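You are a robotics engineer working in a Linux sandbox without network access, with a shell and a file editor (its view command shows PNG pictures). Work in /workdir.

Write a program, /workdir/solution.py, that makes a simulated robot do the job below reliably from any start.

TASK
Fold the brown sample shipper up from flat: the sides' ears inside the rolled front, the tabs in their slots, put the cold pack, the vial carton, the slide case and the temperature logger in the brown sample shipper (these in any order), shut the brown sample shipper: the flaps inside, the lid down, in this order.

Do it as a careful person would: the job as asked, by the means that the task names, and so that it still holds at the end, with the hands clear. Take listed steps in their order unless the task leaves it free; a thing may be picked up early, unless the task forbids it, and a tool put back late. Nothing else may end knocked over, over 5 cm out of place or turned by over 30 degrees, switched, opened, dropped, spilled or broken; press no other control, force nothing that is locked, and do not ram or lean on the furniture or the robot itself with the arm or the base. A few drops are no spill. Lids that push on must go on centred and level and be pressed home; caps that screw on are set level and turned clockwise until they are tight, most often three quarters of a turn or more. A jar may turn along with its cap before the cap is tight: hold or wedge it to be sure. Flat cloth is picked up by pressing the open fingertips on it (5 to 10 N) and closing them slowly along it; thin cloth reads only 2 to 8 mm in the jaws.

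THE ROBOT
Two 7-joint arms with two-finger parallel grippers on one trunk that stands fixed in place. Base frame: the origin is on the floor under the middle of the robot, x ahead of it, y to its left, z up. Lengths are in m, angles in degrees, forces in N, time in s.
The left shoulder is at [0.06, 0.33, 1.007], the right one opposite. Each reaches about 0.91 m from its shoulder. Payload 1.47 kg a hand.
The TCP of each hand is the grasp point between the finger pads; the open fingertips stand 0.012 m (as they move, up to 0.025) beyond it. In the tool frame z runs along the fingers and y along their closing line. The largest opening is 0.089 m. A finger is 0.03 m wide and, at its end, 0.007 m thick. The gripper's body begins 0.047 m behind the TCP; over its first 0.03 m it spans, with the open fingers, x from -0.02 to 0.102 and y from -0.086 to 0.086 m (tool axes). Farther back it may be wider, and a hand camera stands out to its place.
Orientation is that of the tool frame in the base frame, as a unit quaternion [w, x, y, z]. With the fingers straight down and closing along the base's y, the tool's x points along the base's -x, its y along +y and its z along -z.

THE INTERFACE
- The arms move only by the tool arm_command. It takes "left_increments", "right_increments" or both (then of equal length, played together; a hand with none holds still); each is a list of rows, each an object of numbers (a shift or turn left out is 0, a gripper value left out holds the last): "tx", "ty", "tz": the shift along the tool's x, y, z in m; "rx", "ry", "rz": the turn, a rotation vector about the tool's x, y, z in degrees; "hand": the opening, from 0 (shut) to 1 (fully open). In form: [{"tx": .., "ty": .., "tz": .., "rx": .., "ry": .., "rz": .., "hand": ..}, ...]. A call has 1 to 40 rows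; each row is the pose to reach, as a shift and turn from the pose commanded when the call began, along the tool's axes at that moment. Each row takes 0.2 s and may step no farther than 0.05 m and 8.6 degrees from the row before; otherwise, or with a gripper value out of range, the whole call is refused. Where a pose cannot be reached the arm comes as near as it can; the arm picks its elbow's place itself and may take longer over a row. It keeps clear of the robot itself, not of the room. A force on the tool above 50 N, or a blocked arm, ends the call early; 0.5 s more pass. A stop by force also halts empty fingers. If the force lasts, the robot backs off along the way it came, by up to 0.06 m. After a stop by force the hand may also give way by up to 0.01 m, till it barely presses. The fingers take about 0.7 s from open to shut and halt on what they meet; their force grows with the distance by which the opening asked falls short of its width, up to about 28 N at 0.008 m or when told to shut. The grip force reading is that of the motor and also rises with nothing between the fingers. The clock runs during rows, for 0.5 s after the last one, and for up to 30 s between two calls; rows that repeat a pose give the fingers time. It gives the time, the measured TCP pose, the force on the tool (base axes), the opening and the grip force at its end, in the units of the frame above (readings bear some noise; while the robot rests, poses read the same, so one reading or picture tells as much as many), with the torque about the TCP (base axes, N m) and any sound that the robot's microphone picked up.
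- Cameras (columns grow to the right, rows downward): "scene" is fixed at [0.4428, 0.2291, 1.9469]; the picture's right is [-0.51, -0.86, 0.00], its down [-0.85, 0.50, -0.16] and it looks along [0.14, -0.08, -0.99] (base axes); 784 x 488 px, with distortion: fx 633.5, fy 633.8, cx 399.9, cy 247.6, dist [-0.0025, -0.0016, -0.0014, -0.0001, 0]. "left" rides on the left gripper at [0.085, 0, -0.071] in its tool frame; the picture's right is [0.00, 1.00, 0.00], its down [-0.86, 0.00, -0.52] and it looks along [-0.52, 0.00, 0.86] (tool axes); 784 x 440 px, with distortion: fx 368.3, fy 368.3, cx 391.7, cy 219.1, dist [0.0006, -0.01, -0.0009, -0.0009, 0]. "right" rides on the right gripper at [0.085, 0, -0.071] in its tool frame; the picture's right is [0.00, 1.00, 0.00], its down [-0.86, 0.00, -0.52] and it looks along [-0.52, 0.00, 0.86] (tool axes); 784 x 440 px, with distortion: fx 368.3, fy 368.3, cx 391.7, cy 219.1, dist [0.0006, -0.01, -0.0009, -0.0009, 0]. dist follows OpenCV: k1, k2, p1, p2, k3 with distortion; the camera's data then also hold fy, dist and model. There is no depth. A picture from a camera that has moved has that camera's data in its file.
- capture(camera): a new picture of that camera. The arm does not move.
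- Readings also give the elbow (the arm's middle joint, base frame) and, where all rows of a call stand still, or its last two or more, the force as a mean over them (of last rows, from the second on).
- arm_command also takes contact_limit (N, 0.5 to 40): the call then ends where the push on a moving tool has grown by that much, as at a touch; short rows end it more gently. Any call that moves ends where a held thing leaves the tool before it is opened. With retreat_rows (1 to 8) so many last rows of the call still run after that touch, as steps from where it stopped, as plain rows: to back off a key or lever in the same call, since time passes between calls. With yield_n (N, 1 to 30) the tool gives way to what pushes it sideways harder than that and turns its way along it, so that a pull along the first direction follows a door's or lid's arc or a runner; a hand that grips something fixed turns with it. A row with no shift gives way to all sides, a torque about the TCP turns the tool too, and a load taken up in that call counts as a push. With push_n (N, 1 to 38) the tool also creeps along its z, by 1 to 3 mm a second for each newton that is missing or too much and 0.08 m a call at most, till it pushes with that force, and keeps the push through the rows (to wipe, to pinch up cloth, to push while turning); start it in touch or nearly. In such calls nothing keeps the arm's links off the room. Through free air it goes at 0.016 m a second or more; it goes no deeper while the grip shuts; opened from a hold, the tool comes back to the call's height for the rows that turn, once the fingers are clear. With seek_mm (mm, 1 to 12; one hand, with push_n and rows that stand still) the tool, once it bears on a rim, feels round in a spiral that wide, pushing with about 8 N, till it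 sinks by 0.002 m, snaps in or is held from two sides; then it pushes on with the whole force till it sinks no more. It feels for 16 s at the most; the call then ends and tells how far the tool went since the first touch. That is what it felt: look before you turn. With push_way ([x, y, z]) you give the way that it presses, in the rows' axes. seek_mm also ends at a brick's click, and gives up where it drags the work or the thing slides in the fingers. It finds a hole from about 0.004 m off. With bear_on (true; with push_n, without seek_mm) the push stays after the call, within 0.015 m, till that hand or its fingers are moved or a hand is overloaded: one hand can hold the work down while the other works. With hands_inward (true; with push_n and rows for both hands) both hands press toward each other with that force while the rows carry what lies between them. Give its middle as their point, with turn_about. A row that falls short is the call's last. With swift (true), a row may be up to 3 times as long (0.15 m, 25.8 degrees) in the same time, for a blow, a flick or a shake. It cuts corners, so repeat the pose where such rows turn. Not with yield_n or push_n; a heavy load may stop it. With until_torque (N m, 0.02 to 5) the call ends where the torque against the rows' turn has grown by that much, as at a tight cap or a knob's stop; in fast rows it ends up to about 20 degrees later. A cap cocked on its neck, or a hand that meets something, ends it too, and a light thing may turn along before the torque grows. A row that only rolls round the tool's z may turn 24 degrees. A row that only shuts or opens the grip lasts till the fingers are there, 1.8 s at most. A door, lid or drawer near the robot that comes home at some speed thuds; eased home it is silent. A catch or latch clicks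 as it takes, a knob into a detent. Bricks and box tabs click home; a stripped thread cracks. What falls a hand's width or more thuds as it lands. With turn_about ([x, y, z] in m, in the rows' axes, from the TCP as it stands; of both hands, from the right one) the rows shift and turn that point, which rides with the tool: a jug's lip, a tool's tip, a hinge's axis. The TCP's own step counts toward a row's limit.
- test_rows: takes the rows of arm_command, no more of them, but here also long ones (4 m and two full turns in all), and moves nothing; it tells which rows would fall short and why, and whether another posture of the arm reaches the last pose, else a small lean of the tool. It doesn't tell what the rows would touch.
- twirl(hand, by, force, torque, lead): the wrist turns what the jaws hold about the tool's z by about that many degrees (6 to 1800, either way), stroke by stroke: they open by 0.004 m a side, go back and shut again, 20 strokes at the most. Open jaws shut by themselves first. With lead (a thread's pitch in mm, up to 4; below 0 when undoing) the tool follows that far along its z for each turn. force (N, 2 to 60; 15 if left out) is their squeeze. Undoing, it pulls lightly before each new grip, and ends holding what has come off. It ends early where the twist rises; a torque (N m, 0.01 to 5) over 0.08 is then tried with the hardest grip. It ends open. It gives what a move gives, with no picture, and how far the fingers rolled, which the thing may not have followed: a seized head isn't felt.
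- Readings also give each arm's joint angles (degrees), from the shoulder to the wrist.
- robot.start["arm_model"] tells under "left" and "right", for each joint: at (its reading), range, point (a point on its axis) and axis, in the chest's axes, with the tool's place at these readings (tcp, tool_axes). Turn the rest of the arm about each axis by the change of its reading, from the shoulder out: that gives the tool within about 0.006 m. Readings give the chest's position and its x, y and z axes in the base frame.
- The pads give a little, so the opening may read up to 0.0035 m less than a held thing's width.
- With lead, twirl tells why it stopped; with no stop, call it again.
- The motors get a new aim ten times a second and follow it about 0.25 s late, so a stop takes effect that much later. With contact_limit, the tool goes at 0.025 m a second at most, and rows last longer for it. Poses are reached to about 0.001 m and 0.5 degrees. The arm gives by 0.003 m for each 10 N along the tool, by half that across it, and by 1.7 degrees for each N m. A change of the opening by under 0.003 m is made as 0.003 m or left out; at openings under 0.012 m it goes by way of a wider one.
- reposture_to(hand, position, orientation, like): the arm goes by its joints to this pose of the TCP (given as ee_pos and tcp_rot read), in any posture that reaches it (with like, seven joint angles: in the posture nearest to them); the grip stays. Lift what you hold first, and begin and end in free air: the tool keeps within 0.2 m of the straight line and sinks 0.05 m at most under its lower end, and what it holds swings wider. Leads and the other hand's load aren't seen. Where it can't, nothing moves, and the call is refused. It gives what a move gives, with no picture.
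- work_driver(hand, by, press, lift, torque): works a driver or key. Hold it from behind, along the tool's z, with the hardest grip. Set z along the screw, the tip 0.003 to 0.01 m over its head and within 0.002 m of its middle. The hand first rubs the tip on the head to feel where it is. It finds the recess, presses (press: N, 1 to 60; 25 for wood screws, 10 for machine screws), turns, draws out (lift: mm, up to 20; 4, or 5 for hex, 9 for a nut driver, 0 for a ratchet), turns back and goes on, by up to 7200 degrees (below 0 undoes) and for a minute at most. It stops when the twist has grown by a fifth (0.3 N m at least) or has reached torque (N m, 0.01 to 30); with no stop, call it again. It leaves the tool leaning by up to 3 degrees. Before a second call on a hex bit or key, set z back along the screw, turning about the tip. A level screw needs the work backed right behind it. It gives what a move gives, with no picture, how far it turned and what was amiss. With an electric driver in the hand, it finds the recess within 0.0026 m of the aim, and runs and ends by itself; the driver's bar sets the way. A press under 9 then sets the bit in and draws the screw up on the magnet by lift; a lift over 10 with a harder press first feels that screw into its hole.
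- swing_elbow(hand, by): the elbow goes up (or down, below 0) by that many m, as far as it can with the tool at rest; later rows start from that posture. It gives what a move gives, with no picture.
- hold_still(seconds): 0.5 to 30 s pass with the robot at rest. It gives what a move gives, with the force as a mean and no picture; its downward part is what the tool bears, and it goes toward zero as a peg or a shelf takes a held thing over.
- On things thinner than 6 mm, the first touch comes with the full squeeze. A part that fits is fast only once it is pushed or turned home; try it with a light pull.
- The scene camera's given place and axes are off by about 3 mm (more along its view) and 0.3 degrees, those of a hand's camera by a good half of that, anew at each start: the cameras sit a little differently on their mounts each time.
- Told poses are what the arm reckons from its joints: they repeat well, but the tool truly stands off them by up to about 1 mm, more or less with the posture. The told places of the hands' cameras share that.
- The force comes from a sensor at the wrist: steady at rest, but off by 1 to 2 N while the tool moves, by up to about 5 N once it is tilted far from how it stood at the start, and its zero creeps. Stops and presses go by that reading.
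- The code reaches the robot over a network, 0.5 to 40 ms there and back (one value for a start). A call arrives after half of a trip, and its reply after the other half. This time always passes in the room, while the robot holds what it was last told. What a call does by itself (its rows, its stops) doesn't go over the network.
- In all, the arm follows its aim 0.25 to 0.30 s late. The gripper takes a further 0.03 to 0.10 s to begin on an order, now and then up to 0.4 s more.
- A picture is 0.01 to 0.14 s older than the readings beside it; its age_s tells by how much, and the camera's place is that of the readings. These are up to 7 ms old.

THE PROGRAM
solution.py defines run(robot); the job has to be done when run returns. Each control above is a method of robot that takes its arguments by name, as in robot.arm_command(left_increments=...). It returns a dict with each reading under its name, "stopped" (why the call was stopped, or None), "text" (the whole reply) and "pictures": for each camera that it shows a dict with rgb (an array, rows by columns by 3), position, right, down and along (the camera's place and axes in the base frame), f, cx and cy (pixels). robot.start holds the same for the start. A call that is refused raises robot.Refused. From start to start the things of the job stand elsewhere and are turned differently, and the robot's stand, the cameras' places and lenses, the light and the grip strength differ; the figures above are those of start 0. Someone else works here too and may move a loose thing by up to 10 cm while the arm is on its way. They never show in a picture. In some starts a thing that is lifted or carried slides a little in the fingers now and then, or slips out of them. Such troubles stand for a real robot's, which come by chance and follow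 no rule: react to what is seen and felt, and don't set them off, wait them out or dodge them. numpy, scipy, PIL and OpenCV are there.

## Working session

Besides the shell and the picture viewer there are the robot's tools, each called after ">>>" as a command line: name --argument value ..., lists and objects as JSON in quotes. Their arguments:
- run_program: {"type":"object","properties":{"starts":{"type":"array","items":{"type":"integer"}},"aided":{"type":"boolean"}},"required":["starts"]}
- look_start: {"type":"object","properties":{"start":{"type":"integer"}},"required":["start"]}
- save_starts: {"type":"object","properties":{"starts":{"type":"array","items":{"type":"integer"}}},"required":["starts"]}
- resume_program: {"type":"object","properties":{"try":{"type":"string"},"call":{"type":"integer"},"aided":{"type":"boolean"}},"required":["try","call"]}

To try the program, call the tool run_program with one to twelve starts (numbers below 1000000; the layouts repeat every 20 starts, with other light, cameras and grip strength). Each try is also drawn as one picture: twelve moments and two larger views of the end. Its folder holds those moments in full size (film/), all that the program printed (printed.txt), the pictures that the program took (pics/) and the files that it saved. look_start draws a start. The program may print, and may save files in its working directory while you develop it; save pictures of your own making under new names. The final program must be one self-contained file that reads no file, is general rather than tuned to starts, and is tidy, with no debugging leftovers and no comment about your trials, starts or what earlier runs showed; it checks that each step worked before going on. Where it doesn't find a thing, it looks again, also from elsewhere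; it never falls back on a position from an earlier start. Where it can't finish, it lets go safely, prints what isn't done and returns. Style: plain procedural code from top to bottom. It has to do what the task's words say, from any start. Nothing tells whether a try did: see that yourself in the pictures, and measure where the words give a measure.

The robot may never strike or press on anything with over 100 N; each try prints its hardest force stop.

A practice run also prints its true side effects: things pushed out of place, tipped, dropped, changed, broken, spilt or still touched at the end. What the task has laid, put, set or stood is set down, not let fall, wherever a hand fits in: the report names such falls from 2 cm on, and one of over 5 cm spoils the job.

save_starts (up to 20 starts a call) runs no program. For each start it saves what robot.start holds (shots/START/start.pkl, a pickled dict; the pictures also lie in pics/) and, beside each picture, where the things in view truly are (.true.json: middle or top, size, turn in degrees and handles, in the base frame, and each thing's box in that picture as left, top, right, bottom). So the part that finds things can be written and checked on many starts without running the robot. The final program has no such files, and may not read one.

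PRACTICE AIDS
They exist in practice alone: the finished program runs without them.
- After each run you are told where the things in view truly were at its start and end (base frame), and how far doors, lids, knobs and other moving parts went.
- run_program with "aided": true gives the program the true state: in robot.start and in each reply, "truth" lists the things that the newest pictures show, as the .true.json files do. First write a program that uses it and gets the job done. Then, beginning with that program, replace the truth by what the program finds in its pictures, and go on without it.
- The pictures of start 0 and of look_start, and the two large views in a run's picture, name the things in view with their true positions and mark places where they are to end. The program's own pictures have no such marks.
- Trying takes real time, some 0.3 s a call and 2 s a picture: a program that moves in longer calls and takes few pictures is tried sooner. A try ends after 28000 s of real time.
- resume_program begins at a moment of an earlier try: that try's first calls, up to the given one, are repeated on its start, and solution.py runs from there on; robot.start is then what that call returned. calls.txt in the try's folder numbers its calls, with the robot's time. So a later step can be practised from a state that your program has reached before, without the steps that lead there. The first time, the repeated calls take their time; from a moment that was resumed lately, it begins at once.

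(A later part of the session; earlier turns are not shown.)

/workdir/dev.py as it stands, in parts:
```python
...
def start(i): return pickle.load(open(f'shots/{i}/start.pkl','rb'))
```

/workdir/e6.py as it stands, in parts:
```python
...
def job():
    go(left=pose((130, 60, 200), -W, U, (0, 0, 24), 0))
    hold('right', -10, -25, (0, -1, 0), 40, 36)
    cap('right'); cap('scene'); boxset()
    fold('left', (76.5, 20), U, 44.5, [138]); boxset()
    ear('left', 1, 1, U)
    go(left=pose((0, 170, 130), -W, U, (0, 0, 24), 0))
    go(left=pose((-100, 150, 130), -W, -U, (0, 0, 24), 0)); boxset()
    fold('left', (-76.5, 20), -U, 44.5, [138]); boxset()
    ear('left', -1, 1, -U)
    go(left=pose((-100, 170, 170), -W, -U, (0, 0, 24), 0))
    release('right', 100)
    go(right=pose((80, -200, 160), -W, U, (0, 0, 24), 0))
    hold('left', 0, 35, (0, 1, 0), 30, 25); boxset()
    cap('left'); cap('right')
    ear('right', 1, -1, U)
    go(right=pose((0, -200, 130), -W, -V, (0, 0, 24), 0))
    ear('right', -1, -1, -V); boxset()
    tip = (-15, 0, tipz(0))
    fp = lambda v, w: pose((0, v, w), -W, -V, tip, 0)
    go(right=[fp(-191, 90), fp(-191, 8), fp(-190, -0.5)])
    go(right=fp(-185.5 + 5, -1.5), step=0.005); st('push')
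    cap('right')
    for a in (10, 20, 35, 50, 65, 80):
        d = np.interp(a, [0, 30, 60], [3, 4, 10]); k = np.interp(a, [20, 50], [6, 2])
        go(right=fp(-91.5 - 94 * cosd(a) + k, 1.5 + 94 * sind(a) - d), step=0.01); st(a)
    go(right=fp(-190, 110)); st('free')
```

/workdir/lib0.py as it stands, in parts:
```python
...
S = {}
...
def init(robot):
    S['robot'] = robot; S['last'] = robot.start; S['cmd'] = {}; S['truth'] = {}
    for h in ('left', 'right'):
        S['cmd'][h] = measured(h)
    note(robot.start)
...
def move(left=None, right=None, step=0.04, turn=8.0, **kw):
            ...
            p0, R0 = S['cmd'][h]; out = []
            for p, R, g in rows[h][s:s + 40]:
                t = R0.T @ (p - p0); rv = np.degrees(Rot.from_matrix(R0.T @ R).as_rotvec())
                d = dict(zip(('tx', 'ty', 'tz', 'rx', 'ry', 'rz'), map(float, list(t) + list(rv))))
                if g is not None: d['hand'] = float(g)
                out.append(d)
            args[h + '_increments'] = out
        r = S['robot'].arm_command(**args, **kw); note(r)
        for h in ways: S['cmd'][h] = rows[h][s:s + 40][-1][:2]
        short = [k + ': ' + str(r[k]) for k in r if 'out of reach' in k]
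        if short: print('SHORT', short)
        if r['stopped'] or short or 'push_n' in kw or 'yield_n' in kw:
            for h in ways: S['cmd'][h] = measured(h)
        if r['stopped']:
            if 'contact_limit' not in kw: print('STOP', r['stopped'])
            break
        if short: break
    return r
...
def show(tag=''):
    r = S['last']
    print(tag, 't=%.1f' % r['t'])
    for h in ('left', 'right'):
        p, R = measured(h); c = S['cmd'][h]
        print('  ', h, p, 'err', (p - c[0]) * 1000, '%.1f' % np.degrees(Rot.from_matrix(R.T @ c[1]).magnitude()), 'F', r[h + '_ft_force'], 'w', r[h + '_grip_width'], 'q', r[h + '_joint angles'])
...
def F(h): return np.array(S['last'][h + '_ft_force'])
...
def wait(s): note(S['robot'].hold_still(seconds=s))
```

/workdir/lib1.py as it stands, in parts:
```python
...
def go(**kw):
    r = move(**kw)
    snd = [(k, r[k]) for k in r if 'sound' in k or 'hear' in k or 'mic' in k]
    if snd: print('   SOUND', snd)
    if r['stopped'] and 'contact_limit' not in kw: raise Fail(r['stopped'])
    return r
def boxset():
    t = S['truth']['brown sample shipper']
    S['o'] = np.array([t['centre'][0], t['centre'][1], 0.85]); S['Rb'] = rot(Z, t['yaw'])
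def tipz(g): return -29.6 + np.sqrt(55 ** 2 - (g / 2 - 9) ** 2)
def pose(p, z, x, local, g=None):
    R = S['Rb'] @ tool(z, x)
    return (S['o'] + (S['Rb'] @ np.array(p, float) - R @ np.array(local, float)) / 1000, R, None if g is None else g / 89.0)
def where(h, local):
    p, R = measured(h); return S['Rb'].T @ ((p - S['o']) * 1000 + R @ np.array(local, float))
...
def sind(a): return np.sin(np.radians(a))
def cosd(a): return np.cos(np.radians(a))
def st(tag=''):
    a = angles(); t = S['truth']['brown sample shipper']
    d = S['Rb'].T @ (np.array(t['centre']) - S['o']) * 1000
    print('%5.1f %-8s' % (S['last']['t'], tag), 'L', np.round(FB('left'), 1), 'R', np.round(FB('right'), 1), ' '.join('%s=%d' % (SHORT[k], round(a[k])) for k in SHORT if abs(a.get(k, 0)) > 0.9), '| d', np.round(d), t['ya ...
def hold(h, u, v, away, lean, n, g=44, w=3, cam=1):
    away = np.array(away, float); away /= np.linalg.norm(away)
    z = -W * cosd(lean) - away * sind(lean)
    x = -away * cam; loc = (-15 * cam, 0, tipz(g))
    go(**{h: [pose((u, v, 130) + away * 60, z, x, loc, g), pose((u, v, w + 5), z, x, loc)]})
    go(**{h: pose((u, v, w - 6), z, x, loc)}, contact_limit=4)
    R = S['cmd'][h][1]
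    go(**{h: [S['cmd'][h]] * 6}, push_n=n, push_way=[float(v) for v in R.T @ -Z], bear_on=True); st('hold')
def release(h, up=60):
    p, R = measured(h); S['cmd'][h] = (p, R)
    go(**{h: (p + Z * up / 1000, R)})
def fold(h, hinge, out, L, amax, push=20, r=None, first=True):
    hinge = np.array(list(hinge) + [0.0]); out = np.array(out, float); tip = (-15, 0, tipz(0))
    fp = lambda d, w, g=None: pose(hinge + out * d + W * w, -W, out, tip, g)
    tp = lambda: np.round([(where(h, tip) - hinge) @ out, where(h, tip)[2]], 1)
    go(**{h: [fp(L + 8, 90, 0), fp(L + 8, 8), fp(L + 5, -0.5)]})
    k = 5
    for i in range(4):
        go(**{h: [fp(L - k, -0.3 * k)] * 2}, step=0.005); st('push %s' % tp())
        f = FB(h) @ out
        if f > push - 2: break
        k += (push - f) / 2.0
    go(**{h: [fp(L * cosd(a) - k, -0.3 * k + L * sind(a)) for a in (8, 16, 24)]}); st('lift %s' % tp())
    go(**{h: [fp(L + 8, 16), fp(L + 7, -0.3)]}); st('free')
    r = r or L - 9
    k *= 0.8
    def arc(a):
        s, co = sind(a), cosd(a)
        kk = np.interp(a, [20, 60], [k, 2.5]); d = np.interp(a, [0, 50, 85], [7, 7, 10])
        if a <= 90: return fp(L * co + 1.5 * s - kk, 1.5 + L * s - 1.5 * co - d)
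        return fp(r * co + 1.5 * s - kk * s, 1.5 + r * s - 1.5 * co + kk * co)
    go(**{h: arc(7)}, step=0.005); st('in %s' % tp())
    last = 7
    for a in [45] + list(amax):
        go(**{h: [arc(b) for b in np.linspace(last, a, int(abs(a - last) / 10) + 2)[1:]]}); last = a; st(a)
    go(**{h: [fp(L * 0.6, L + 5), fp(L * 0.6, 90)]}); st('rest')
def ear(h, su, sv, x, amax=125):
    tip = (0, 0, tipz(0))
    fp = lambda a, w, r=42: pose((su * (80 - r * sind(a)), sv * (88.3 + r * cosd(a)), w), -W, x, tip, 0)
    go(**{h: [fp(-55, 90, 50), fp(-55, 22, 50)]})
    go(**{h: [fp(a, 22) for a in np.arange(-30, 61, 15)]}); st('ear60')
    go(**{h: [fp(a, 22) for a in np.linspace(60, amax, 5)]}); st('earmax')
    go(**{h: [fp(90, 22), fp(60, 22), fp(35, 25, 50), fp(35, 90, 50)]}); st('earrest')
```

>>> run_program --starts '[19]' --aided true

```text
start 19: the program ran to its end; ended at 46 s after 27 calls; force stops 1, the hardest at 50 N; side effects: shipper is still touched; picture: runs/015_start19/film.png
truly, at the start (base frame, m): brown sample shipper middle [0.465, 0.198, 0.851], turned 0.0 degrees; cold pack middle [0.414, -0.04, 0.858], turned -74.0 degrees; brown sample shipper inside top [0.465, 0.2, 0.853], turned 0.0 degrees; vial carton middle [0.506, -0.083, 0.861], turned -88.0 degrees; slide case middle [0.571, -0.143, 0.858], turned -96.0 degrees; temperature logger middle [0.645, -0.132, 0.858], turned -81.0 degrees; brown sample shipper left side middle [0.366, 0.198, 0.851], turned to -0.0 degrees (shut 90.0, open 0.0); brown sample shipper inner wall middle [0.465, 0.033, 0.851], turned to 0.0 degrees (shut 90.0, open 0.0); brown sample shipper left front ear middle [0.366, 0.081, 0.851], turned to -0.0 degrees (shut 90.0, open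 0.0); brown sample shipper wall top middle [0.465, 0.058, 0.851], turned to 0.0 degrees (shut 90.0, open 0.0); brown sample shipper left back ear middle [0.366, 0.312, 0.851], turned to 0.0 degrees (shut 90.0, open 0.0); brown sample shipper front wall middle [0.465, 0.084, 0.851], turned to -0.0 degrees (shut 90.0, open 0.0); brown sample shipper back wall middle [0.465, 0.313, 0.851], turned to -0.0 degrees (shut 90.0, open 0.0); brown sample shipper right side middle [0.564, 0.198, 0.851], turned to 0.0 degrees (shut 90.0, open 0.0); brown sample shipper right front ear middle [0.564, 0.082, 0.851], turned to -0.0 degrees (shut 90.0, open 0.0); brown sample shipper left lid wing middle [0.375, 0.424, 0.851], turned to 0.0 degrees (shut 90.0, open 0.0)
truly, at the end (base frame, m): brown sample shipper middle [0.469, 0.203, 0.851], turned 0.0 degrees; brown sample shipper inside top [0.469, 0.204, 0.853], turned 0.0 degrees; vial carton middle [0.506, -0.083, 0.861], turned -88.0 degrees; slide case middle [0.571, -0.143, 0.858], turned -96.0 degrees; temperature logger middle [0.645, -0.132, 0.858], turned -81.0 degrees; brown sample shipper left side middle [0.37, 0.202, 0.852], turned to 0.0 degrees (shut 90.0, open 0.0); brown sample shipper front wall middle [0.47, 0.088, 0.852], turned to 0.1 degrees (shut 90.0, open 0.0); brown sample shipper right side middle [0.556, 0.203, 0.872], turned to 63.4 degrees (shut 90.0, open 0.0); brown sample shipper left back ear middle [0.369, 0.316, 0.852], turned to 0.5 degrees (shut 90.0, open 0.0); brown sample shipper wall top middle [0.47, 0.063, 0.852], turned to -0.0 degrees (shut 90.0, open 0.0); brown sample shipper left front ear middle [0.371, 0.085, 0.852], turned to 0.2 degrees (shut 90.0, open 0.0); brown sample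 shipper right front ear middle [0.557, 0.087, 0.871], turned to -1.3 degrees (shut 90.0, open 0.0); brown sample shipper inner wall middle [0.47, 0.037, 0.852], turned to -0.0 degrees (shut 90.0, open 0.0); brown sample shipper right back ear middle [0.533, 0.298, 0.882], turned to 74.0 degrees (shut 90.0, open 0.0); brown sample shipper back wall middle [0.468, 0.317, 0.852], turned to 0.0 degrees (shut 90.0, open 0.0); brown sample shipper left lid wing middle [0.378, 0.428, 0.852], turned to 0.0 degrees (shut 90.0, open 0.0)
truly, parts that move: brown sample shipper left side turns from 90 (shut) to 0 (open) degrees: -0 at the start, -0 to 0.1 on the way, 0 at the end; brown sample shipper inner wall turns from 90 (shut) to 0 (open) degrees: 0 at the start, 0 to 0 on the way, -0 at the end; brown sample shipper left front ear turns from 90 (shut) to 0 (open) degrees: -0 at the start, -0 to 0.2 on the way, 0.2 at the end; brown sample shipper wall top turns from 90 (shut) to 0 (open) degrees: 0 at the start, 0 to 0 on the way, -0 at the end; brown sample shipper left back ear turns from 90 (shut) to 0 (open) degrees: 0 at the start, 0 to 0.5 on the way, 0.5 at the end; brown sample shipper front wall turns from 90 (shut) to 0 (open) degrees: -0 at the start, -0 to 0.1 on the way, 0.1 at the end; brown sample shipper back wall turns from 90 (shut) to 0 (open) degrees: -0 at the start, -0 to 0.1 on the way, 0 at the end; brown sample shipper right side turns from 90 (shut) to 0 (open) degrees: 0 at the start, 0 to 134.9 on the way, 63.4 at the end
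 12.8 hold     L [-0.2 -0.6  0. ] R [-8.3 -9.2 36.1]  | d [1. 2. 1.] 0.0 0
 17.0 push [45.   0.5] L [13.1 -1.7  0. ] R [-8.4 -8.8 36.3]  | d [0. 0. 1.] 0.0 0
 18.0 push [44.2  0.7] L [16.9  0.1  0.4] R [-8.6 -8.8 36.2] RS=1 | d [0. 1. 1.] 0.0 0
 19.0 push [43.8  0.7] L [18.1  0.6  0.4] R [-8.8 -8.5 36.2] RS=1 | d [-1.  1.  1.] 1.0 0
 20.2 lift [39.3 18.9] L [16.7  1.5  1.2] R [-8.9 -8.2 36. ] RS=25 | d [-1.  1.  1.] 1.0 0
 21.2 free     L [-0.9 -0.2  2.1] R [-8.6 -8.2 35.5] RS=7 | d [-1.  1.  1.] 1.0 0
 22.6 in [42.7  1.4] L [14.8 -1.9  1.6] R [-8.9 -8.3 35.8] RS=9 | d [-1.  1.  1.] 1.0 0
 23.9 45       L [ 7.7 -1.8  0.8] R [-8.7 -8.1 35.8] RS=44 | d [-1.  1.  1.] 1.0 0
 26.5 138      L [ 4.6 -1.3  4.1] R [-8.3 -7.7 35.2] RS=135 | d [-1.  2.  1.] 1.0 0
 27.9 rest     L [-0.2 -0.4 -0.2] R [-8.2 -7.6 35.2] RS=67 RFe=-1 RBe=-1 | d [-1.  2.  1.] 1.0 0
 31.5 ear60    L [ 0.3 -0.2 -0.1] R [-7.8 -6.8 34.9] RS=79 RFe=-1 RBe=82 | d [0. 0. 1.] 1.0 0
 33.9 earmax   L [-0.9 -0.4  0.1] R [-7.6 -6.8 35. ] RS=64 RFe=-1 RBe=141 | d [0. 0. 1.] 1.0 0
 36.2 earrest  L [-0.2 -0.3  0.2] R [-7.5 -6.4 35. ] RS=63 RFe=-1 RBe=74 | d [0. 0. 1.] 1.0 0
STOP stopped in row 4 (right hand): the force on the tool passed its limit at 50 N (the readings are from after the stop); the commanded pose is now the measured one
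FAIL stopped in row 4 (right hand): the force on the tool passed its limit at 50 N (the readings are from after the stop); the commanded pose is now the measured one
 t=46.0
   left [0.3316 0.2206 0.8735] err [0. 0. 0.] 0.0 F [-0.1, -0.6, 0.5] w 0.0 q [83.8, -52.3, -60.0, 155.3, -47.8, 67.6, -118.5]
   right [0.4588 0.1734 0.8807] err [1.3 2.4 1.2] 0.6 F [0.8, 0.0, 1.5] w 0.0435 q [55.2, 25.5, -9.8, 108.0, 70.1, 33.2, -99.6]
 46.0 end      L [-0.1 -0.6  0.5] R [ 0.8 -0.   1.5] RS=63 RFe=-1 RBe=74 | d [3. 1. 1.] 0.0 0
```

```bash
cd /workdir; d=$(ls runs | tail -1); echo $d; head -40 runs/$d/printed.txt
```

```text
015_start19
 12.8 hold     L [-0.2 -0.6  0. ] R [-8.3 -9.2 36.1]  | d [1. 2. 1.] 0.0 0
 17.0 push [45.   0.5] L [13.1 -1.7  0. ] R [-8.4 -8.8 36.3]  | d [0. 0. 1.] 0.0 0
 18.0 push [44.2  0.7] L [16.9  0.1  0.4] R [-8.6 -8.8 36.2] RS=1 | d [0. 1. 1.] 0.0 0
 19.0 push [43.8  0.7] L [18.1  0.6  0.4] R [-8.8 -8.5 36.2] RS=1 | d [-1.  1.  1.] 1.0 0
 20.2 lift [39.3 18.9] L [16.7  1.5  1.2] R [-8.9 -8.2 36. ] RS=25 | d [-1.  1.  1.] 1.0 0
 21.2 free     L [-0.9 -0.2  2.1] R [-8.6 -8.2 35.5] RS=7 | d [-1.  1.  1.] 1.0 0
 22.6 in [42.7  1.4] L [14.8 -1.9  1.6] R [-8.9 -8.3 35.8] RS=9 | d [-1.  1.  1.] 1.0 0
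 23.9 45       L [ 7.7 -1.8  0.8] R [-8.7 -8.1 35.8] RS=44 | d [-1.  1.  1.] 1.0 0
 26.5 138      L [ 4.6 -1.3  4.1] R [-8.3 -7.7 35.2] RS=135 | d [-1.  2.  1.] 1.0 0
 27.9 rest     L [-0.2 -0.4 -0.2] R [-8.2 -7.6 35.2] RS=67 RFe=-1 RBe=-1 | d [-1.  2.  1.] 1.0 0
 31.5 ear60    L [ 0.3 -0.2 -0.1] R [-7.8 -6.8 34.9] RS=79 RFe=-1 RBe=82 | d [0. 0. 1.] 1.0 0
 33.9 earmax   L [-0.9 -0.4  0.1] R [-7.6 -6.8 35. ] RS=64 RFe=-1 RBe=141 | d [0. 0. 1.] 1.0 0
 36.2 earrest  L [-0.2 -0.3  0.2] R [-7.5 -6.4 35. ] RS=63 RFe=-1 RBe=74 | d [0. 0. 1.] 1.0 0
STOP stopped in row 4 (right hand): the force on the tool passed its limit at 50 N (the readings are from after the stop); the commanded pose is now the measured one
FAIL stopped in row 4 (right hand): the force on the tool passed its limit at 50 N (the readings are from after the stop); the commanded pose is now the measured one
 t=46.0
   left [0.3316 0.2206 0.8735] err [0. 0. 0.] 0.0 F [-0.1, -0.6, 0.5] w 0.0 q [83.8, -52.3, -60.0, 155.3, -47.8, 67.6, -118.5]
   right [0.4588 0.1734 0.8807] err [1.3 2.4 1.2] 0.6 F [0.8, 0.0, 1.5] w 0.0435 q [55.2, 25.5, -9.8, 108.0, 70.1, 33.2, -99.6]
 46.0 end      L [-0.1 -0.6  0.5] R [ 0.8 -0.   1.5] RS=63 RFe=-1 RBe=74 | d [3. 1. 1.] 0.0 0
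```

View /workdir/runs/015_start19/film.png

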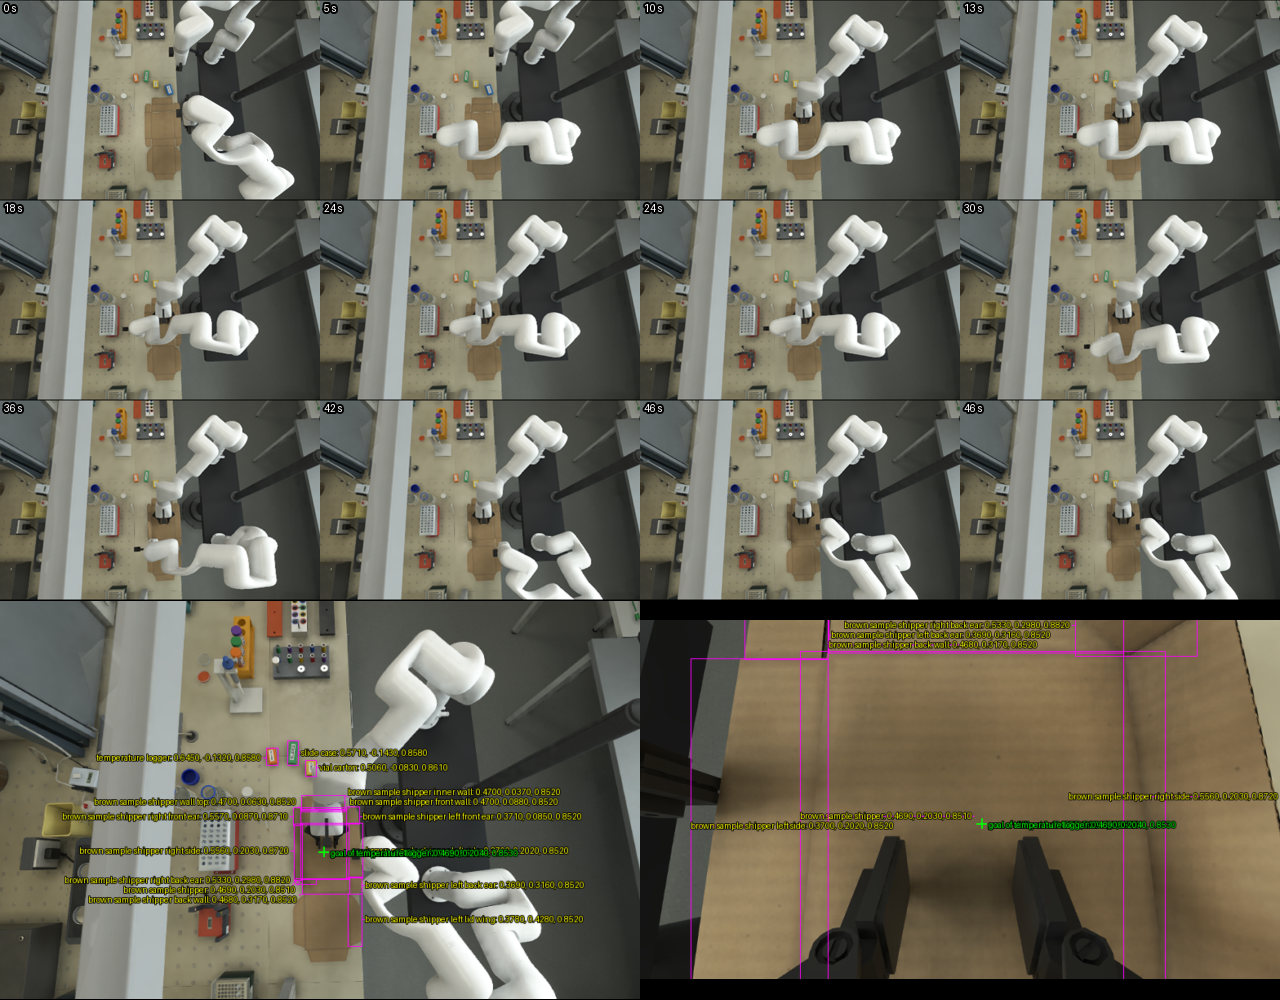

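```bash
cd /workdir && cut -c1-260 runs/015_start19/calls.txt
```

```text
1 5.2 s arm_command
2 9.3 s arm_command
3 10.5 s arm_command
4 12.8 s arm_command
5 12.8 s capture
6 12.9 s capture
7 15.7 s arm_command
8 17.0 s arm_command
9 18.0 s arm_command
10 19.0 s arm_command
11 20.2 s arm_command
12 21.2 s arm_command
13 22.6 s arm_command
14 23.9 s arm_command
15 26.5 s arm_command
16 27.9 s arm_command
17 29.5 s arm_command
18 31.5 s arm_command
19 33.9 s arm_command
20 36.2 s arm_command
21 37.2 s arm_command
22 42.4 s arm_command
23 44.6 s arm_command
24 46.0 s arm_command
25 46.0 s capture
26 46.1 s capture
27 46.1 s capture
```

```bash
cd /workdir && python3 - <<'E'
s=open('lib0.py').read()
s=s.replace("""        for h in ways: S['cmd'][h] = rows[h][s:s + 40][-1][:2]
""","""        for h in ways: S['cmd'][h] = rows[h][s:s + 40][-1][:2]
        if not r['stopped'] and not kw:
            with open('log.jsonl', 'a') as f:
                for h in ways: f.write(json.dumps(dict(h=h, t=r['t'], p=S['cmd'][h][0].tolist(), R=S['cmd'][h][1].tolist(), **{k[len(h) + 1:]: r[k] for k in r if k.startswith(h + '_')})) + '\\n')
""")
open('lib0.py','w').write(s)
s=open('lib1.py').read()
a=s.index('def hold('); b=s.index('def release(')
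s=s[:a]+'''def hold(h, u, v, away, lean, n, g=44, w=3, cam=1):
    away = np.array(away, float); away /= np.linalg.norm(away)
    z = -W * cosd(lean) - away * sind(lean)
    x = -away * cam; loc = (-15 * cam, 0, tipz(g))
    go(**{h: [pose((u, v, 130) + away * 60, z, x, loc, g), pose((u, v, w + 5), z, x, loc)]})
    S['zero', h] = F(h)
    go(**{h: pose((u, v, w - 6), z, x, loc)}, contact_limit=3)
    p, R = S['cmd'][h]; rad = p - [0.06, 0.33 if h == 'left' else -0.33, p[2]]; rad /= np.linalg.norm(rad)
    go(**{h: (p - n * (0.0003 * Z + 0.00012 * rad), R)}, step=0.006); st('hold')
    load(h, n * W)
def load(h, f):
    for i in range(3):
        e = F(h) - S['zero', h] - S['Rb'] @ f
        if np.linalg.norm(e) < 3: break
        p, R = S['cmd'][h]
        go(**{h: (p + e * 0.00035, R)}); st('load')
'''+s[b:]
s=s.replace("""    k = 5
    for i in range(4):""","""    k = 3
    for i in range(5):""").replace("k += (push - f) / 2.0","k += min(4, (push - f) / max(1.6, f / k))").replace("push=20","push=19")
open('lib1.py','w').write(s)
s=open('e6.py').read()
a=s.index("    go(left=pose((130, 60"); b=s.index("    release('right'")
s=s[:a]+'''    go(left=pose((-130, 60, 200), -W, -U, (0, 0, 24), 0))
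    hold('right', 0, -25, (0, -1, 0), 40, 28)
    load('right', 28 * W + 5 * U); boxset()
    fold('left', (-76.5, 20), -U, 44.5, [138]); boxset()
    ear('left', -1, 1, -U)
    go(left=pose((-50, 170, 130), -W, -U, (0, 0, 24), 0))
    go(left=pose((100, 150, 130), -W, U, (0, 0, 24), 0))
    load('right', 28 * W - 5 * U); boxset()
    fold('left', (76.5, 20), U, 44.5, [138]); boxset()
    ear('left', 1, 1, U)
    go(left=pose((0, 170, 170), -W, -V, (0, 0, 24), 0))
'''+s[b:]
open('e6.py','w').write(s)
E
cat lib0.py lib1.py e6.py > solution.py
```

```text
(no output)
```

>>> run_program --starts '[19]' --aided true

```text
start 19: the program ran to its end; ended at 51 s after 38 calls; force stops 1, the hardest at 50 N; side effects: shipper is still touched; picture: runs/016_start19/film.png
truly, at the start (base frame, m): brown sample shipper middle [0.465, 0.198, 0.851], turned 0.0 degrees; cold pack middle [0.414, -0.04, 0.858], turned -74.0 degrees; brown sample shipper inside top [0.465, 0.2, 0.853], turned 0.0 degrees; vial carton middle [0.506, -0.083, 0.861], turned -88.0 degrees; slide case middle [0.571, -0.143, 0.858], turned -96.0 degrees; temperature logger middle [0.645, -0.132, 0.858], turned -81.0 degrees; brown sample shipper left side middle [0.366, 0.198, 0.851], turned to -0.0 degrees (shut 90.0, open 0.0); brown sample shipper inner wall middle [0.465, 0.033, 0.851], turned to 0.0 degrees (shut 90.0, open 0.0); brown sample shipper left front ear middle [0.366, 0.081, 0.851], turned to -0.0 degrees (shut 90.0, open 0.0); brown sample shipper wall top middle [0.465, 0.058, 0.851], turned to 0.0 degrees (shut 90.0, open 0.0); brown sample shipper left back ear middle [0.366, 0.312, 0.851], turned to 0.0 degrees (shut 90.0, open 0.0); brown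 sample shipper front wall middle [0.465, 0.084, 0.851], turned to -0.0 degrees (shut 90.0, open 0.0); brown sample shipper back wall middle [0.465, 0.313, 0.851], turned to -0.0 degrees (shut 90.0, open 0.0); brown sample shipper right side middle [0.564, 0.198, 0.851], turned to 0.0 degrees (shut 90.0, open 0.0); brown sample shipper right front ear middle [0.564, 0.082, 0.851], turned to -0.0 degrees (shut 90.0, open 0.0); brown sample shipper left lid wing middle [0.375, 0.424, 0.851], turned to 0.0 degrees (shut 90.0, open 0.0)
truly, at the end (base frame, m): brown sample shipper middle [0.47, 0.198, 0.851], turned -1.0 degrees; brown sample shipper inside top [0.47, 0.2, 0.853], turned -1.0 degrees; vial carton middle [0.506, -0.083, 0.861], turned -88.0 degrees; slide case middle [0.571, -0.143, 0.858], turned -96.0 degrees; temperature logger middle [0.645, -0.132, 0.858], turned -81.0 degrees; brown sample shipper right side middle [0.569, 0.197, 0.851], turned to 0.0 degrees (shut 90.0, open 0.0); brown sample shipper front wall middle [0.469, 0.084, 0.852], turned to 0.4 degrees (shut 90.0, open 0.0); brown sample shipper left side middle [0.371, 0.199, 0.852], turned to 2.4 degrees (shut 90.0, open 0.0); brown sample shipper right back ear middle [0.57, 0.31, 0.852], turned to 0.1 degrees (shut 90.0, open 0.0); brown sample shipper wall top middle [0.468, 0.058, 0.852], turned to -0.0 degrees (shut 90.0, open 0.0); brown sample shipper left front ear middle [0.37, 0.082, 0.852], turned to 0.1 degrees (shut 90.0, open 0.0); brown sample shipper right front ear middle [0.568, 0.08, 0.852], turned to 0.0 degrees (shut 90.0, open 0.0); brown sample shipper inner wall middle [0.468, 0.032, 0.852], turned to -0.0 degrees (shut 90.0, open 0.0); brown sample shipper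 back wall middle [0.471, 0.312, 0.851], turned to -0.0 degrees (shut 90.0, open 0.0); used pipette tip middle [0.667, 0.093, 0.853], turned -160.0 degrees; brown sample shipper left back ear middle [0.373, 0.313, 0.853], turned to 0.2 degrees (shut 90.0, open 0.0)
truly, parts that move: brown sample shipper left side turns from 90 (shut) to 0 (open) degrees: -0 at the start, -0.1 to 16.6 on the way, 2.4 at the end; brown sample shipper inner wall turns from 90 (shut) to 0 (open) degrees: 0 at the start, 0 to 0 on the way, -0 at the end; brown sample shipper left front ear turns from 90 (shut) to 0 (open) degrees: -0 at the start, -0 to 0.1 on the way, 0.1 at the end; brown sample shipper wall top turns from 90 (shut) to 0 (open) degrees: 0 at the start, 0 to 0 on the way, -0 at the end; brown sample shipper left back ear turns from 90 (shut) to 0 (open) degrees: 0 at the start, 0 to 0.2 on the way, 0.2 at the end; brown sample shipper front wall turns from 90 (shut) to 0 (open) degrees: -0 at the start, -0 to 0.4 on the way, 0.4 at the end; brown sample shipper back wall turns from 90 (shut) to 0 (open) degrees: -0 at the start, -0 to 0.1 on the way, -0 at the end; brown sample shipper right side turns from 90 (shut) to 0 (open) degrees: 0 at the start, 0 to 0.6 on the way, 0 at the end
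.5  0.3] R [ 0.  -0.3 24.5]  | d [1. 1. 1.] 0.0 0
 12.4 load     L [-0.5 -0.6  0.5] R [ 1.3  0.4 25.2]  | d [1. 1. 1.] 0.0 0
 13.2 load     L [-0.4 -0.6  0.5] R [ 2.4  0.6 25.9]  | d [1. 1. 1.] 0.0 0
 16.3 push [44.9 -2. ] L [-6.3 -0.4  1.1] R [ 2.5  0.6 25.7]  | d [0. 0. 1.] 0.0 0
 17.3 push [43.8 -2.5] L [-13.9   0.7   5.5] R [ 3.6  1.1 25.1]  | d [ 1. -1.  1.] 0.0 0
 18.3 push [41.3 -3.5] L [-14.7   1.4   6.1] R [ 3.7  0.  25.9]  | d [ 3. -1.  1.] -1.0 0
 19.3 push [39.6 -4.4] L [-16.9   0.8   7.7] R [ 4.5  0.3 25.5]  | d [ 5. -2.  1.] -1.0 0
 20.2 push [38.9 -4.5] L [-17.7   1.4   8.4] R [ 5.1 -0.2 25.4]  | d [ 6. -2.  1.] -1.0 0
 21.4 lift [35.4  8.2] L [-12.2   1.9  -2.4] R [ 5.1 -0.8 25.6] LS=17 | d [ 7. -2.  1.] -2.0 0
 22.4 free     L [-0.3 -0.3  0.5] R [ 4.6 -1.4 26.1] LS=2 | d [ 7. -2.  1.] -2.0 0
 23.8 in [37.2 -2.9] L [-6.5  0.4  1.7] R [ 5.  -0.6 25.7] LS=1 | d [ 7. -2.  1.] -2.0 0
 25.2 45       L [-0.2 -0.1  0.3] R [ 4.5 -1.1 26. ] LS=2 | d [ 7. -2.  1.] -2.0 0
 27.8 138      L [-0.5 -0.2  0.1] R [ 4.4 -1.  26. ] LS=2 | d [ 7. -2.  1.] -2.0 0
 29.3 rest     L [-0.1 -0.2 -0.2] R [ 4.4 -1.4 26.1] LS=2 | d [ 7. -2.  1.] -2.0 0
 33.0 ear60    L [-0.5 -0.4  0.2] R [ 4.3 -1.2 26.1] LS=2 | d [0. 0. 1.] -2.0 0
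 34.6 earmax   L [ 0.  -0.3 -0.1] R [ 4.3 -1.1 26.1] LS=2 | d [0. 0. 1.] -2.0 0
 36.2 earrest  L [-0.1 -0.3  0.3] R [ 4.5 -1.  25.9] LS=2 | d [0. 0. 1.] -2.0 0
 43.3 load     L [ 0.  -0.6  0.2] R [ 0.8 -2.  27. ] LS=2 | d [0. 0. 1.] -2.0 0
 44.6 load     L [ 0.1 -0.4  0. ] R [-0.3 -1.1 27.2] LS=2 | d [0. 0. 1.] -2.0 0
 45.4 load     L [ 0.4 -0.2  0.1] R [-1.5 -2.  29. ] LS=2 | d [0. 0. 1.] -2.0 0
 48.9 push [44.5  0. ] L [9.6 0.  0.5] R [-1.4 -2.  29.2] LS=2 | d [0. 0. 1.] -2.0 0
 49.9 push [43.6  0.3] L [12.1  0.7  0.7] R [-1.9 -2.2 29.4] LS=2 | d [-1. -0.  1.] -1.0 0
STOP stopped in row 2 (right hand): the force on the tool passed its limit at 50 N (the readings are from after the stop); the commanded pose is now the measured one
FAIL stopped in row 2 (right hand): the force on the tool passed its limit at 50 N (the readings are from after the stop); the commanded pose is now the measured one
 t=50.9
   left [0.6068 0.2128 0.8745] err [0. 0. 0.] 0.0 F [-1.4, 0.1, 2.2] w 0.0 q [56.6, 32.3, -52.4, 103.4, 29.7, 58.0, -9.2]
   right [0.4663 0.1683 0.8808] err [ 4.836   4.2017 26.46  ] 2.4 F [-1.9, -1.6, 5.6] w 0.04 q [54.2, 25.5, -9.5, 107.9, 70.2, 33.0, -100.9]
 50.9 end      L [-1.4  0.1  2.2] R [-1.8 -1.7  5.6] LS=2 | d [-3.  1.  1.] -1.0 0
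```

```bash
cd /workdir; d=$(ls runs | tail -1); echo $d; head -36 runs/$d/printed.txt
```

```text
016_start19
  7.7 hold     L [-0.3 -0.5  0.4] R [1.5 0.9 9.2]  | d [0. 0. 1.] 0.0 0
  9.1 load     L [-0.5 -0.5  0.3] R [-1.5 -0.7 17. ]  | d [1. 1. 1.] 0.0 0
  9.8 load     L [-0.4 -0.4  0.4] R [-2.8 -2.1 22.2]  | d [1. 1. 1.] 0.0 0
 10.8 load     L [-0.6 -0.7  0.4] R [-1.6 -0.4 23.8]  | d [1. 1. 1.] 0.0 0
 11.6 load     L [-0.6 -0.5  0.3] R [ 0.  -0.3 24.5]  | d [1. 1. 1.] 0.0 0
 12.4 load     L [-0.5 -0.6  0.5] R [ 1.3  0.4 25.2]  | d [1. 1. 1.] 0.0 0
 13.2 load     L [-0.4 -0.6  0.5] R [ 2.4  0.6 25.9]  | d [1. 1. 1.] 0.0 0
 16.3 push [44.9 -2. ] L [-6.3 -0.4  1.1] R [ 2.5  0.6 25.7]  | d [0. 0. 1.] 0.0 0
 17.3 push [43.8 -2.5] L [-13.9   0.7   5.5] R [ 3.6  1.1 25.1]  | d [ 1. -1.  1.] 0.0 0
 18.3 push [41.3 -3.5] L [-14.7   1.4   6.1] R [ 3.7  0.  25.9]  | d [ 3. -1.  1.] -1.0 0
 19.3 push [39.6 -4.4] L [-16.9   0.8   7.7] R [ 4.5  0.3 25.5]  | d [ 5. -2.  1.] -1.0 0
 20.2 push [38.9 -4.5] L [-17.7   1.4   8.4] R [ 5.1 -0.2 25.4]  | d [ 6. -2.  1.] -1.0 0
 21.4 lift [35.4  8.2] L [-12.2   1.9  -2.4] R [ 5.1 -0.8 25.6] LS=17 | d [ 7. -2.  1.] -2.0 0
 22.4 free     L [-0.3 -0.3  0.5] R [ 4.6 -1.4 26.1] LS=2 | d [ 7. -2.  1.] -2.0 0
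 23.8 in [37.2 -2.9] L [-6.5  0.4  1.7] R [ 5.  -0.6 25.7] LS=1 | d [ 7. -2.  1.] -2.0 0
 25.2 45       L [-0.2 -0.1  0.3] R [ 4.5 -1.1 26. ] LS=2 | d [ 7. -2.  1.] -2.0 0
 27.8 138      L [-0.5 -0.2  0.1] R [ 4.4 -1.  26. ] LS=2 | d [ 7. -2.  1.] -2.0 0
 29.3 rest     L [-0.1 -0.2 -0.2] R [ 4.4 -1.4 26.1] LS=2 | d [ 7. -2.  1.] -2.0 0
 33.0 ear60    L [-0.5 -0.4  0.2] R [ 4.3 -1.2 26.1] LS=2 | d [0. 0. 1.] -2.0 0
 34.6 earmax   L [ 0.  -0.3 -0.1] R [ 4.3 -1.1 26.1] LS=2 | d [0. 0. 1.] -2.0 0
 36.2 earrest  L [-0.1 -0.3  0.3] R [ 4.5 -1.  25.9] LS=2 | d [0. 0. 1.] -2.0 0
 43.3 load     L [ 0.  -0.6  0.2] R [ 0.8 -2.  27. ] LS=2 | d [0. 0. 1.] -2.0 0
 44.6 load     L [ 0.1 -0.4  0. ] R [-0.3 -1.1 27.2] LS=2 | d [0. 0. 1.] -2.0 0
 45.4 load     L [ 0.4 -0.2  0.1] R [-1.5 -2.  29. ] LS=2 | d [0. 0. 1.] -2.0 0
 48.9 push [44.5  0. ] L [9.6 0.  0.5] R [-1.4 -2.  29.2] LS=2 | d [0. 0. 1.] -2.0 0
 49.9 push [43.6  0.3] L [12.1  0.7  0.7] R [-1.9 -2.2 29.4] LS=2 | d [-1. -0.  1.] -1.0 0
STOP stopped in row 2 (right hand): the force on the tool passed its limit at 50 N (the readings are from after the stop); the commanded pose is now the measured one
FAIL stopped in row 2 (right hand): the force on the tool passed its limit at 50 N (the readings are from after the stop); the commanded pose is now the measured one
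 t=50.9
   left [0.6068 0.2128 0.8745] err [0. 0. 0.] 0.0 F [-1.4, 0.1, 2.2] w 0.0 q [56.6, 32.3, -52.4, 103.4, 29.7, 58.0, -9.2]
   right [0.4663 0.1683 0.8808] err [ 4.836   4.2017 26.46  ] 2.4 F [-1.9, -1.6, 5.6] w 0.04 q [54.2, 25.5, -9.5, 107.9, 70.2, 33.0, -100.9]
 50.9 end      L [-1.4  0.1  2.2] R [-1.8 -1.7  5.6] LS=2 | d [-3.  1.  1.] -1.0 0
```

```bash
cd /workdir && ls runs/016_start19; cat > an1.py <<'E'
import json,sys,numpy as np
from scipy.spatial.transform import Rotation as Rot
np.set_printoptions(precision=2,suppress=True,linewidth=200)
def tipz(g): return -29.6 + np.sqrt(55 ** 2 - (g / 2 - 9) ** 2)
for l in open(sys.argv[1]):
    d=json.loads(l); q=d['tcp_rot']; R=Rot.from_quat(q[1:]+q[:1]).as_matrix(); p=np.array(d['ee_pos']); g=d['grip_width']*1000
    if np.linalg.norm(d['ft_force'])<3: continue
    tips=[(p*1000+R@[-15,s*(g/2+3),tipz(g)])[2]-850 for s in (-1,1)]
    print(d['h'][0],d['t'],'err',(p-d['p'])*1000,np.degrees(Rot.from_matrix(R@np.array(d['R']).T).as_rotvec()),'F',d['ft_force'],'T',d['wrist_torque'],'g %.1f'%g,d['gripper_force'],'tips',np.array(tips))
E
python3 an1.py runs/016_start19/log.jsonl
```

```text
calls.txt
film
film.png
log.jsonl
pics
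printed.txt
solution.py
r 7.7 err [1.92 2.41 8.  ] [ 0.66 -0.3  -0.11] F [1.5, 0.9, 9.2] T [0.07, 0.07, 0.04] g 44.5 0.2 tips [2.45 2.72]
r 9.1 err [ 1.24  3.19 14.05] [ 1.28 -0.41 -0.06] F [-1.5, -0.7, 17.0] T [0.07, 0.29, 0.07] g 44.8 2.7 tips [1.87 2.24]
r 9.8 err [ 1.91  3.44 17.67] [ 1.46 -0.38 -0.14] F [-2.8, -2.1, 22.2] T [0.04, 0.34, 0.04] g 45.6 4.1 tips [1.67 2.02]
r 10.8 err [ 2.93  4.27 19.67] [ 1.46 -0.38 -0.14] F [-1.6, -0.4, 23.8] T [0.07, 0.24, -0.03] g 46.1 4.7 tips [1.62 1.97]
r 11.6 err [ 4.99  4.41 21.21] [ 1.54 -0.55 -0.37] F [0.0, -0.3, 24.5] T [0.1, 0.2, -0.06] g 46.1 4.8 tips [1.55 2.06]
r 12.4 err [ 6.48  4.52 22.31] [ 1.72 -0.98 -0.62] F [1.3, 0.4, 25.2] T [0.1, 0.06, -0.17] g 46.1 5.0 tips [1.17 2.07]
r 13.2 err [ 7.52  4.38 23.36] [ 1.64 -1.15 -0.85] F [2.4, 0.6, 25.9] T [0.1, -0.05, -0.22] g 46.1 4.2 tips [1.09 2.14]
l 16.3 err [-3.3  -0.3  -1.06] [ 0.11  0.34 -0.11] F [-6.3, -0.4, 1.1] T [0.08, 0.11, 0.01] g 0.0 20.0 tips [-2.05 -2.04]
l 17.3 err [-6.    0.1  -0.16] [ 0.34  0.8  -0.11] F [-13.9, 0.7, 5.5] T [0.12, 0.24, 0.02] g 0.0 20.2 tips [-2.48 -2.45]
l 18.3 err [-6.07  0.1  -0.39] [ 0.34  0.8  -0.11] F [-14.7, 1.4, 6.1] T [0.13, 0.14, 0.02] g 0.0 20.6 tips [-3.48 -3.45]
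l 19.3 err [-6.96  0.1  -0.48] [ 0.34  0.92 -0.11] F [-16.9, 0.8, 7.7] T [0.13, 0.17, 0.02] g 0.0 19.8 tips [-4.41 -4.38]
l 20.2 err [-7.57  0.3  -0.19] [ 0.34  0.92 -0.11] F [-17.7, 1.4, 8.4] T [0.13, 0.16, 0.02] g 0.0 20.9 tips [-4.51 -4.48]
l 21.4 err [-7.82  1.2  -5.49] [ 0.57  1.26 -0.11] F [-12.2, 1.9, -2.4] T [0.19, 0.29, 0.01] g 0.0 19.6 tips [8.19 8.25]
l 23.8 err [-3.5  -0.2  -1.19] [0.23 0.46 0.  ] F [-6.5, 0.4, 1.7] T [0.08, 0.07, 0.01] g 0.0 19.9 tips [-2.89 -2.87]
r 43.3 err [ 7.48  2.79 23.99] [ 1.65 -1.98 -0.46] F [0.7, -2.0, 27.0] T [0.08, -0.47, -0.01] g 46.4 5.3 tips [0.65 2.47]
r 44.6 err [ 6.33  3.76 24.31] [ 1.72 -1.75 -0.38] F [-0.3, -1.1, 27.2] T [0.08, -0.42, 0.03] g 46.1 5.9 tips [0.63 2.23]
r 45.4 err [ 5.44  4.3  24.46] [ 1.64 -1.68 -0.35] F [-1.6, -1.9, 29.0] T [0.05, -0.27, 0.06] g 46.4 6.1 tips [0.48 2.02]
l 48.9 err [ 2.68 -0.25  1.14] [-0.01 -0.8   0.05] F [9.6, -0.3, 0.5] T [0.02, -0.29, 0.01] g 0.0 20.1 tips [0.03 0.03]
l 49.9 err [4.62 0.35 2.32] [-0.02 -1.03  0.17] F [12.1, 0.3, 0.7] T [0.03, -0.35, 0.0] g 0.0 19.8 tips [0.28 0.27]
```

```bash
cd /workdir && tail -8 runs/016_start19/calls.txt && cat > e7.py <<'E'
def tips(h):
    g = S['last'][h + '_grip_width'] * 1000
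    return np.round([where(h, (-15, s * (g / 2 + 3), tipz(g))) for s in (-1, 1)], 1).tolist(), g
def run(robot):
    init(robot); boxset(); print(robot.start['text'][:1500])
    try: job()
    except Fail as e: print('FAIL', e); show(); print(S['last']['text'][:1500])
def job():
    for i in range(3):
        wait(0.5); st(); print(tips('right'))
    p, R = S['cmd']['left']
    for k in np.arange(1, 14, 1):
        go(left=(p - S['Rb'] @ U * k / 1000, R)); st(k); print(tips('right'), S['last']['right_wrist_torque'])
E
cat lib0.py lib1.py e7.py > solution.py
```

```text
31 45.4 s arm_command
32 47.8 s arm_command
33 48.9 s arm_command
34 49.9 s arm_command
35 50.9 s arm_command
36 50.9 s capture
37 50.9 s capture
38 51.0 s capture
```

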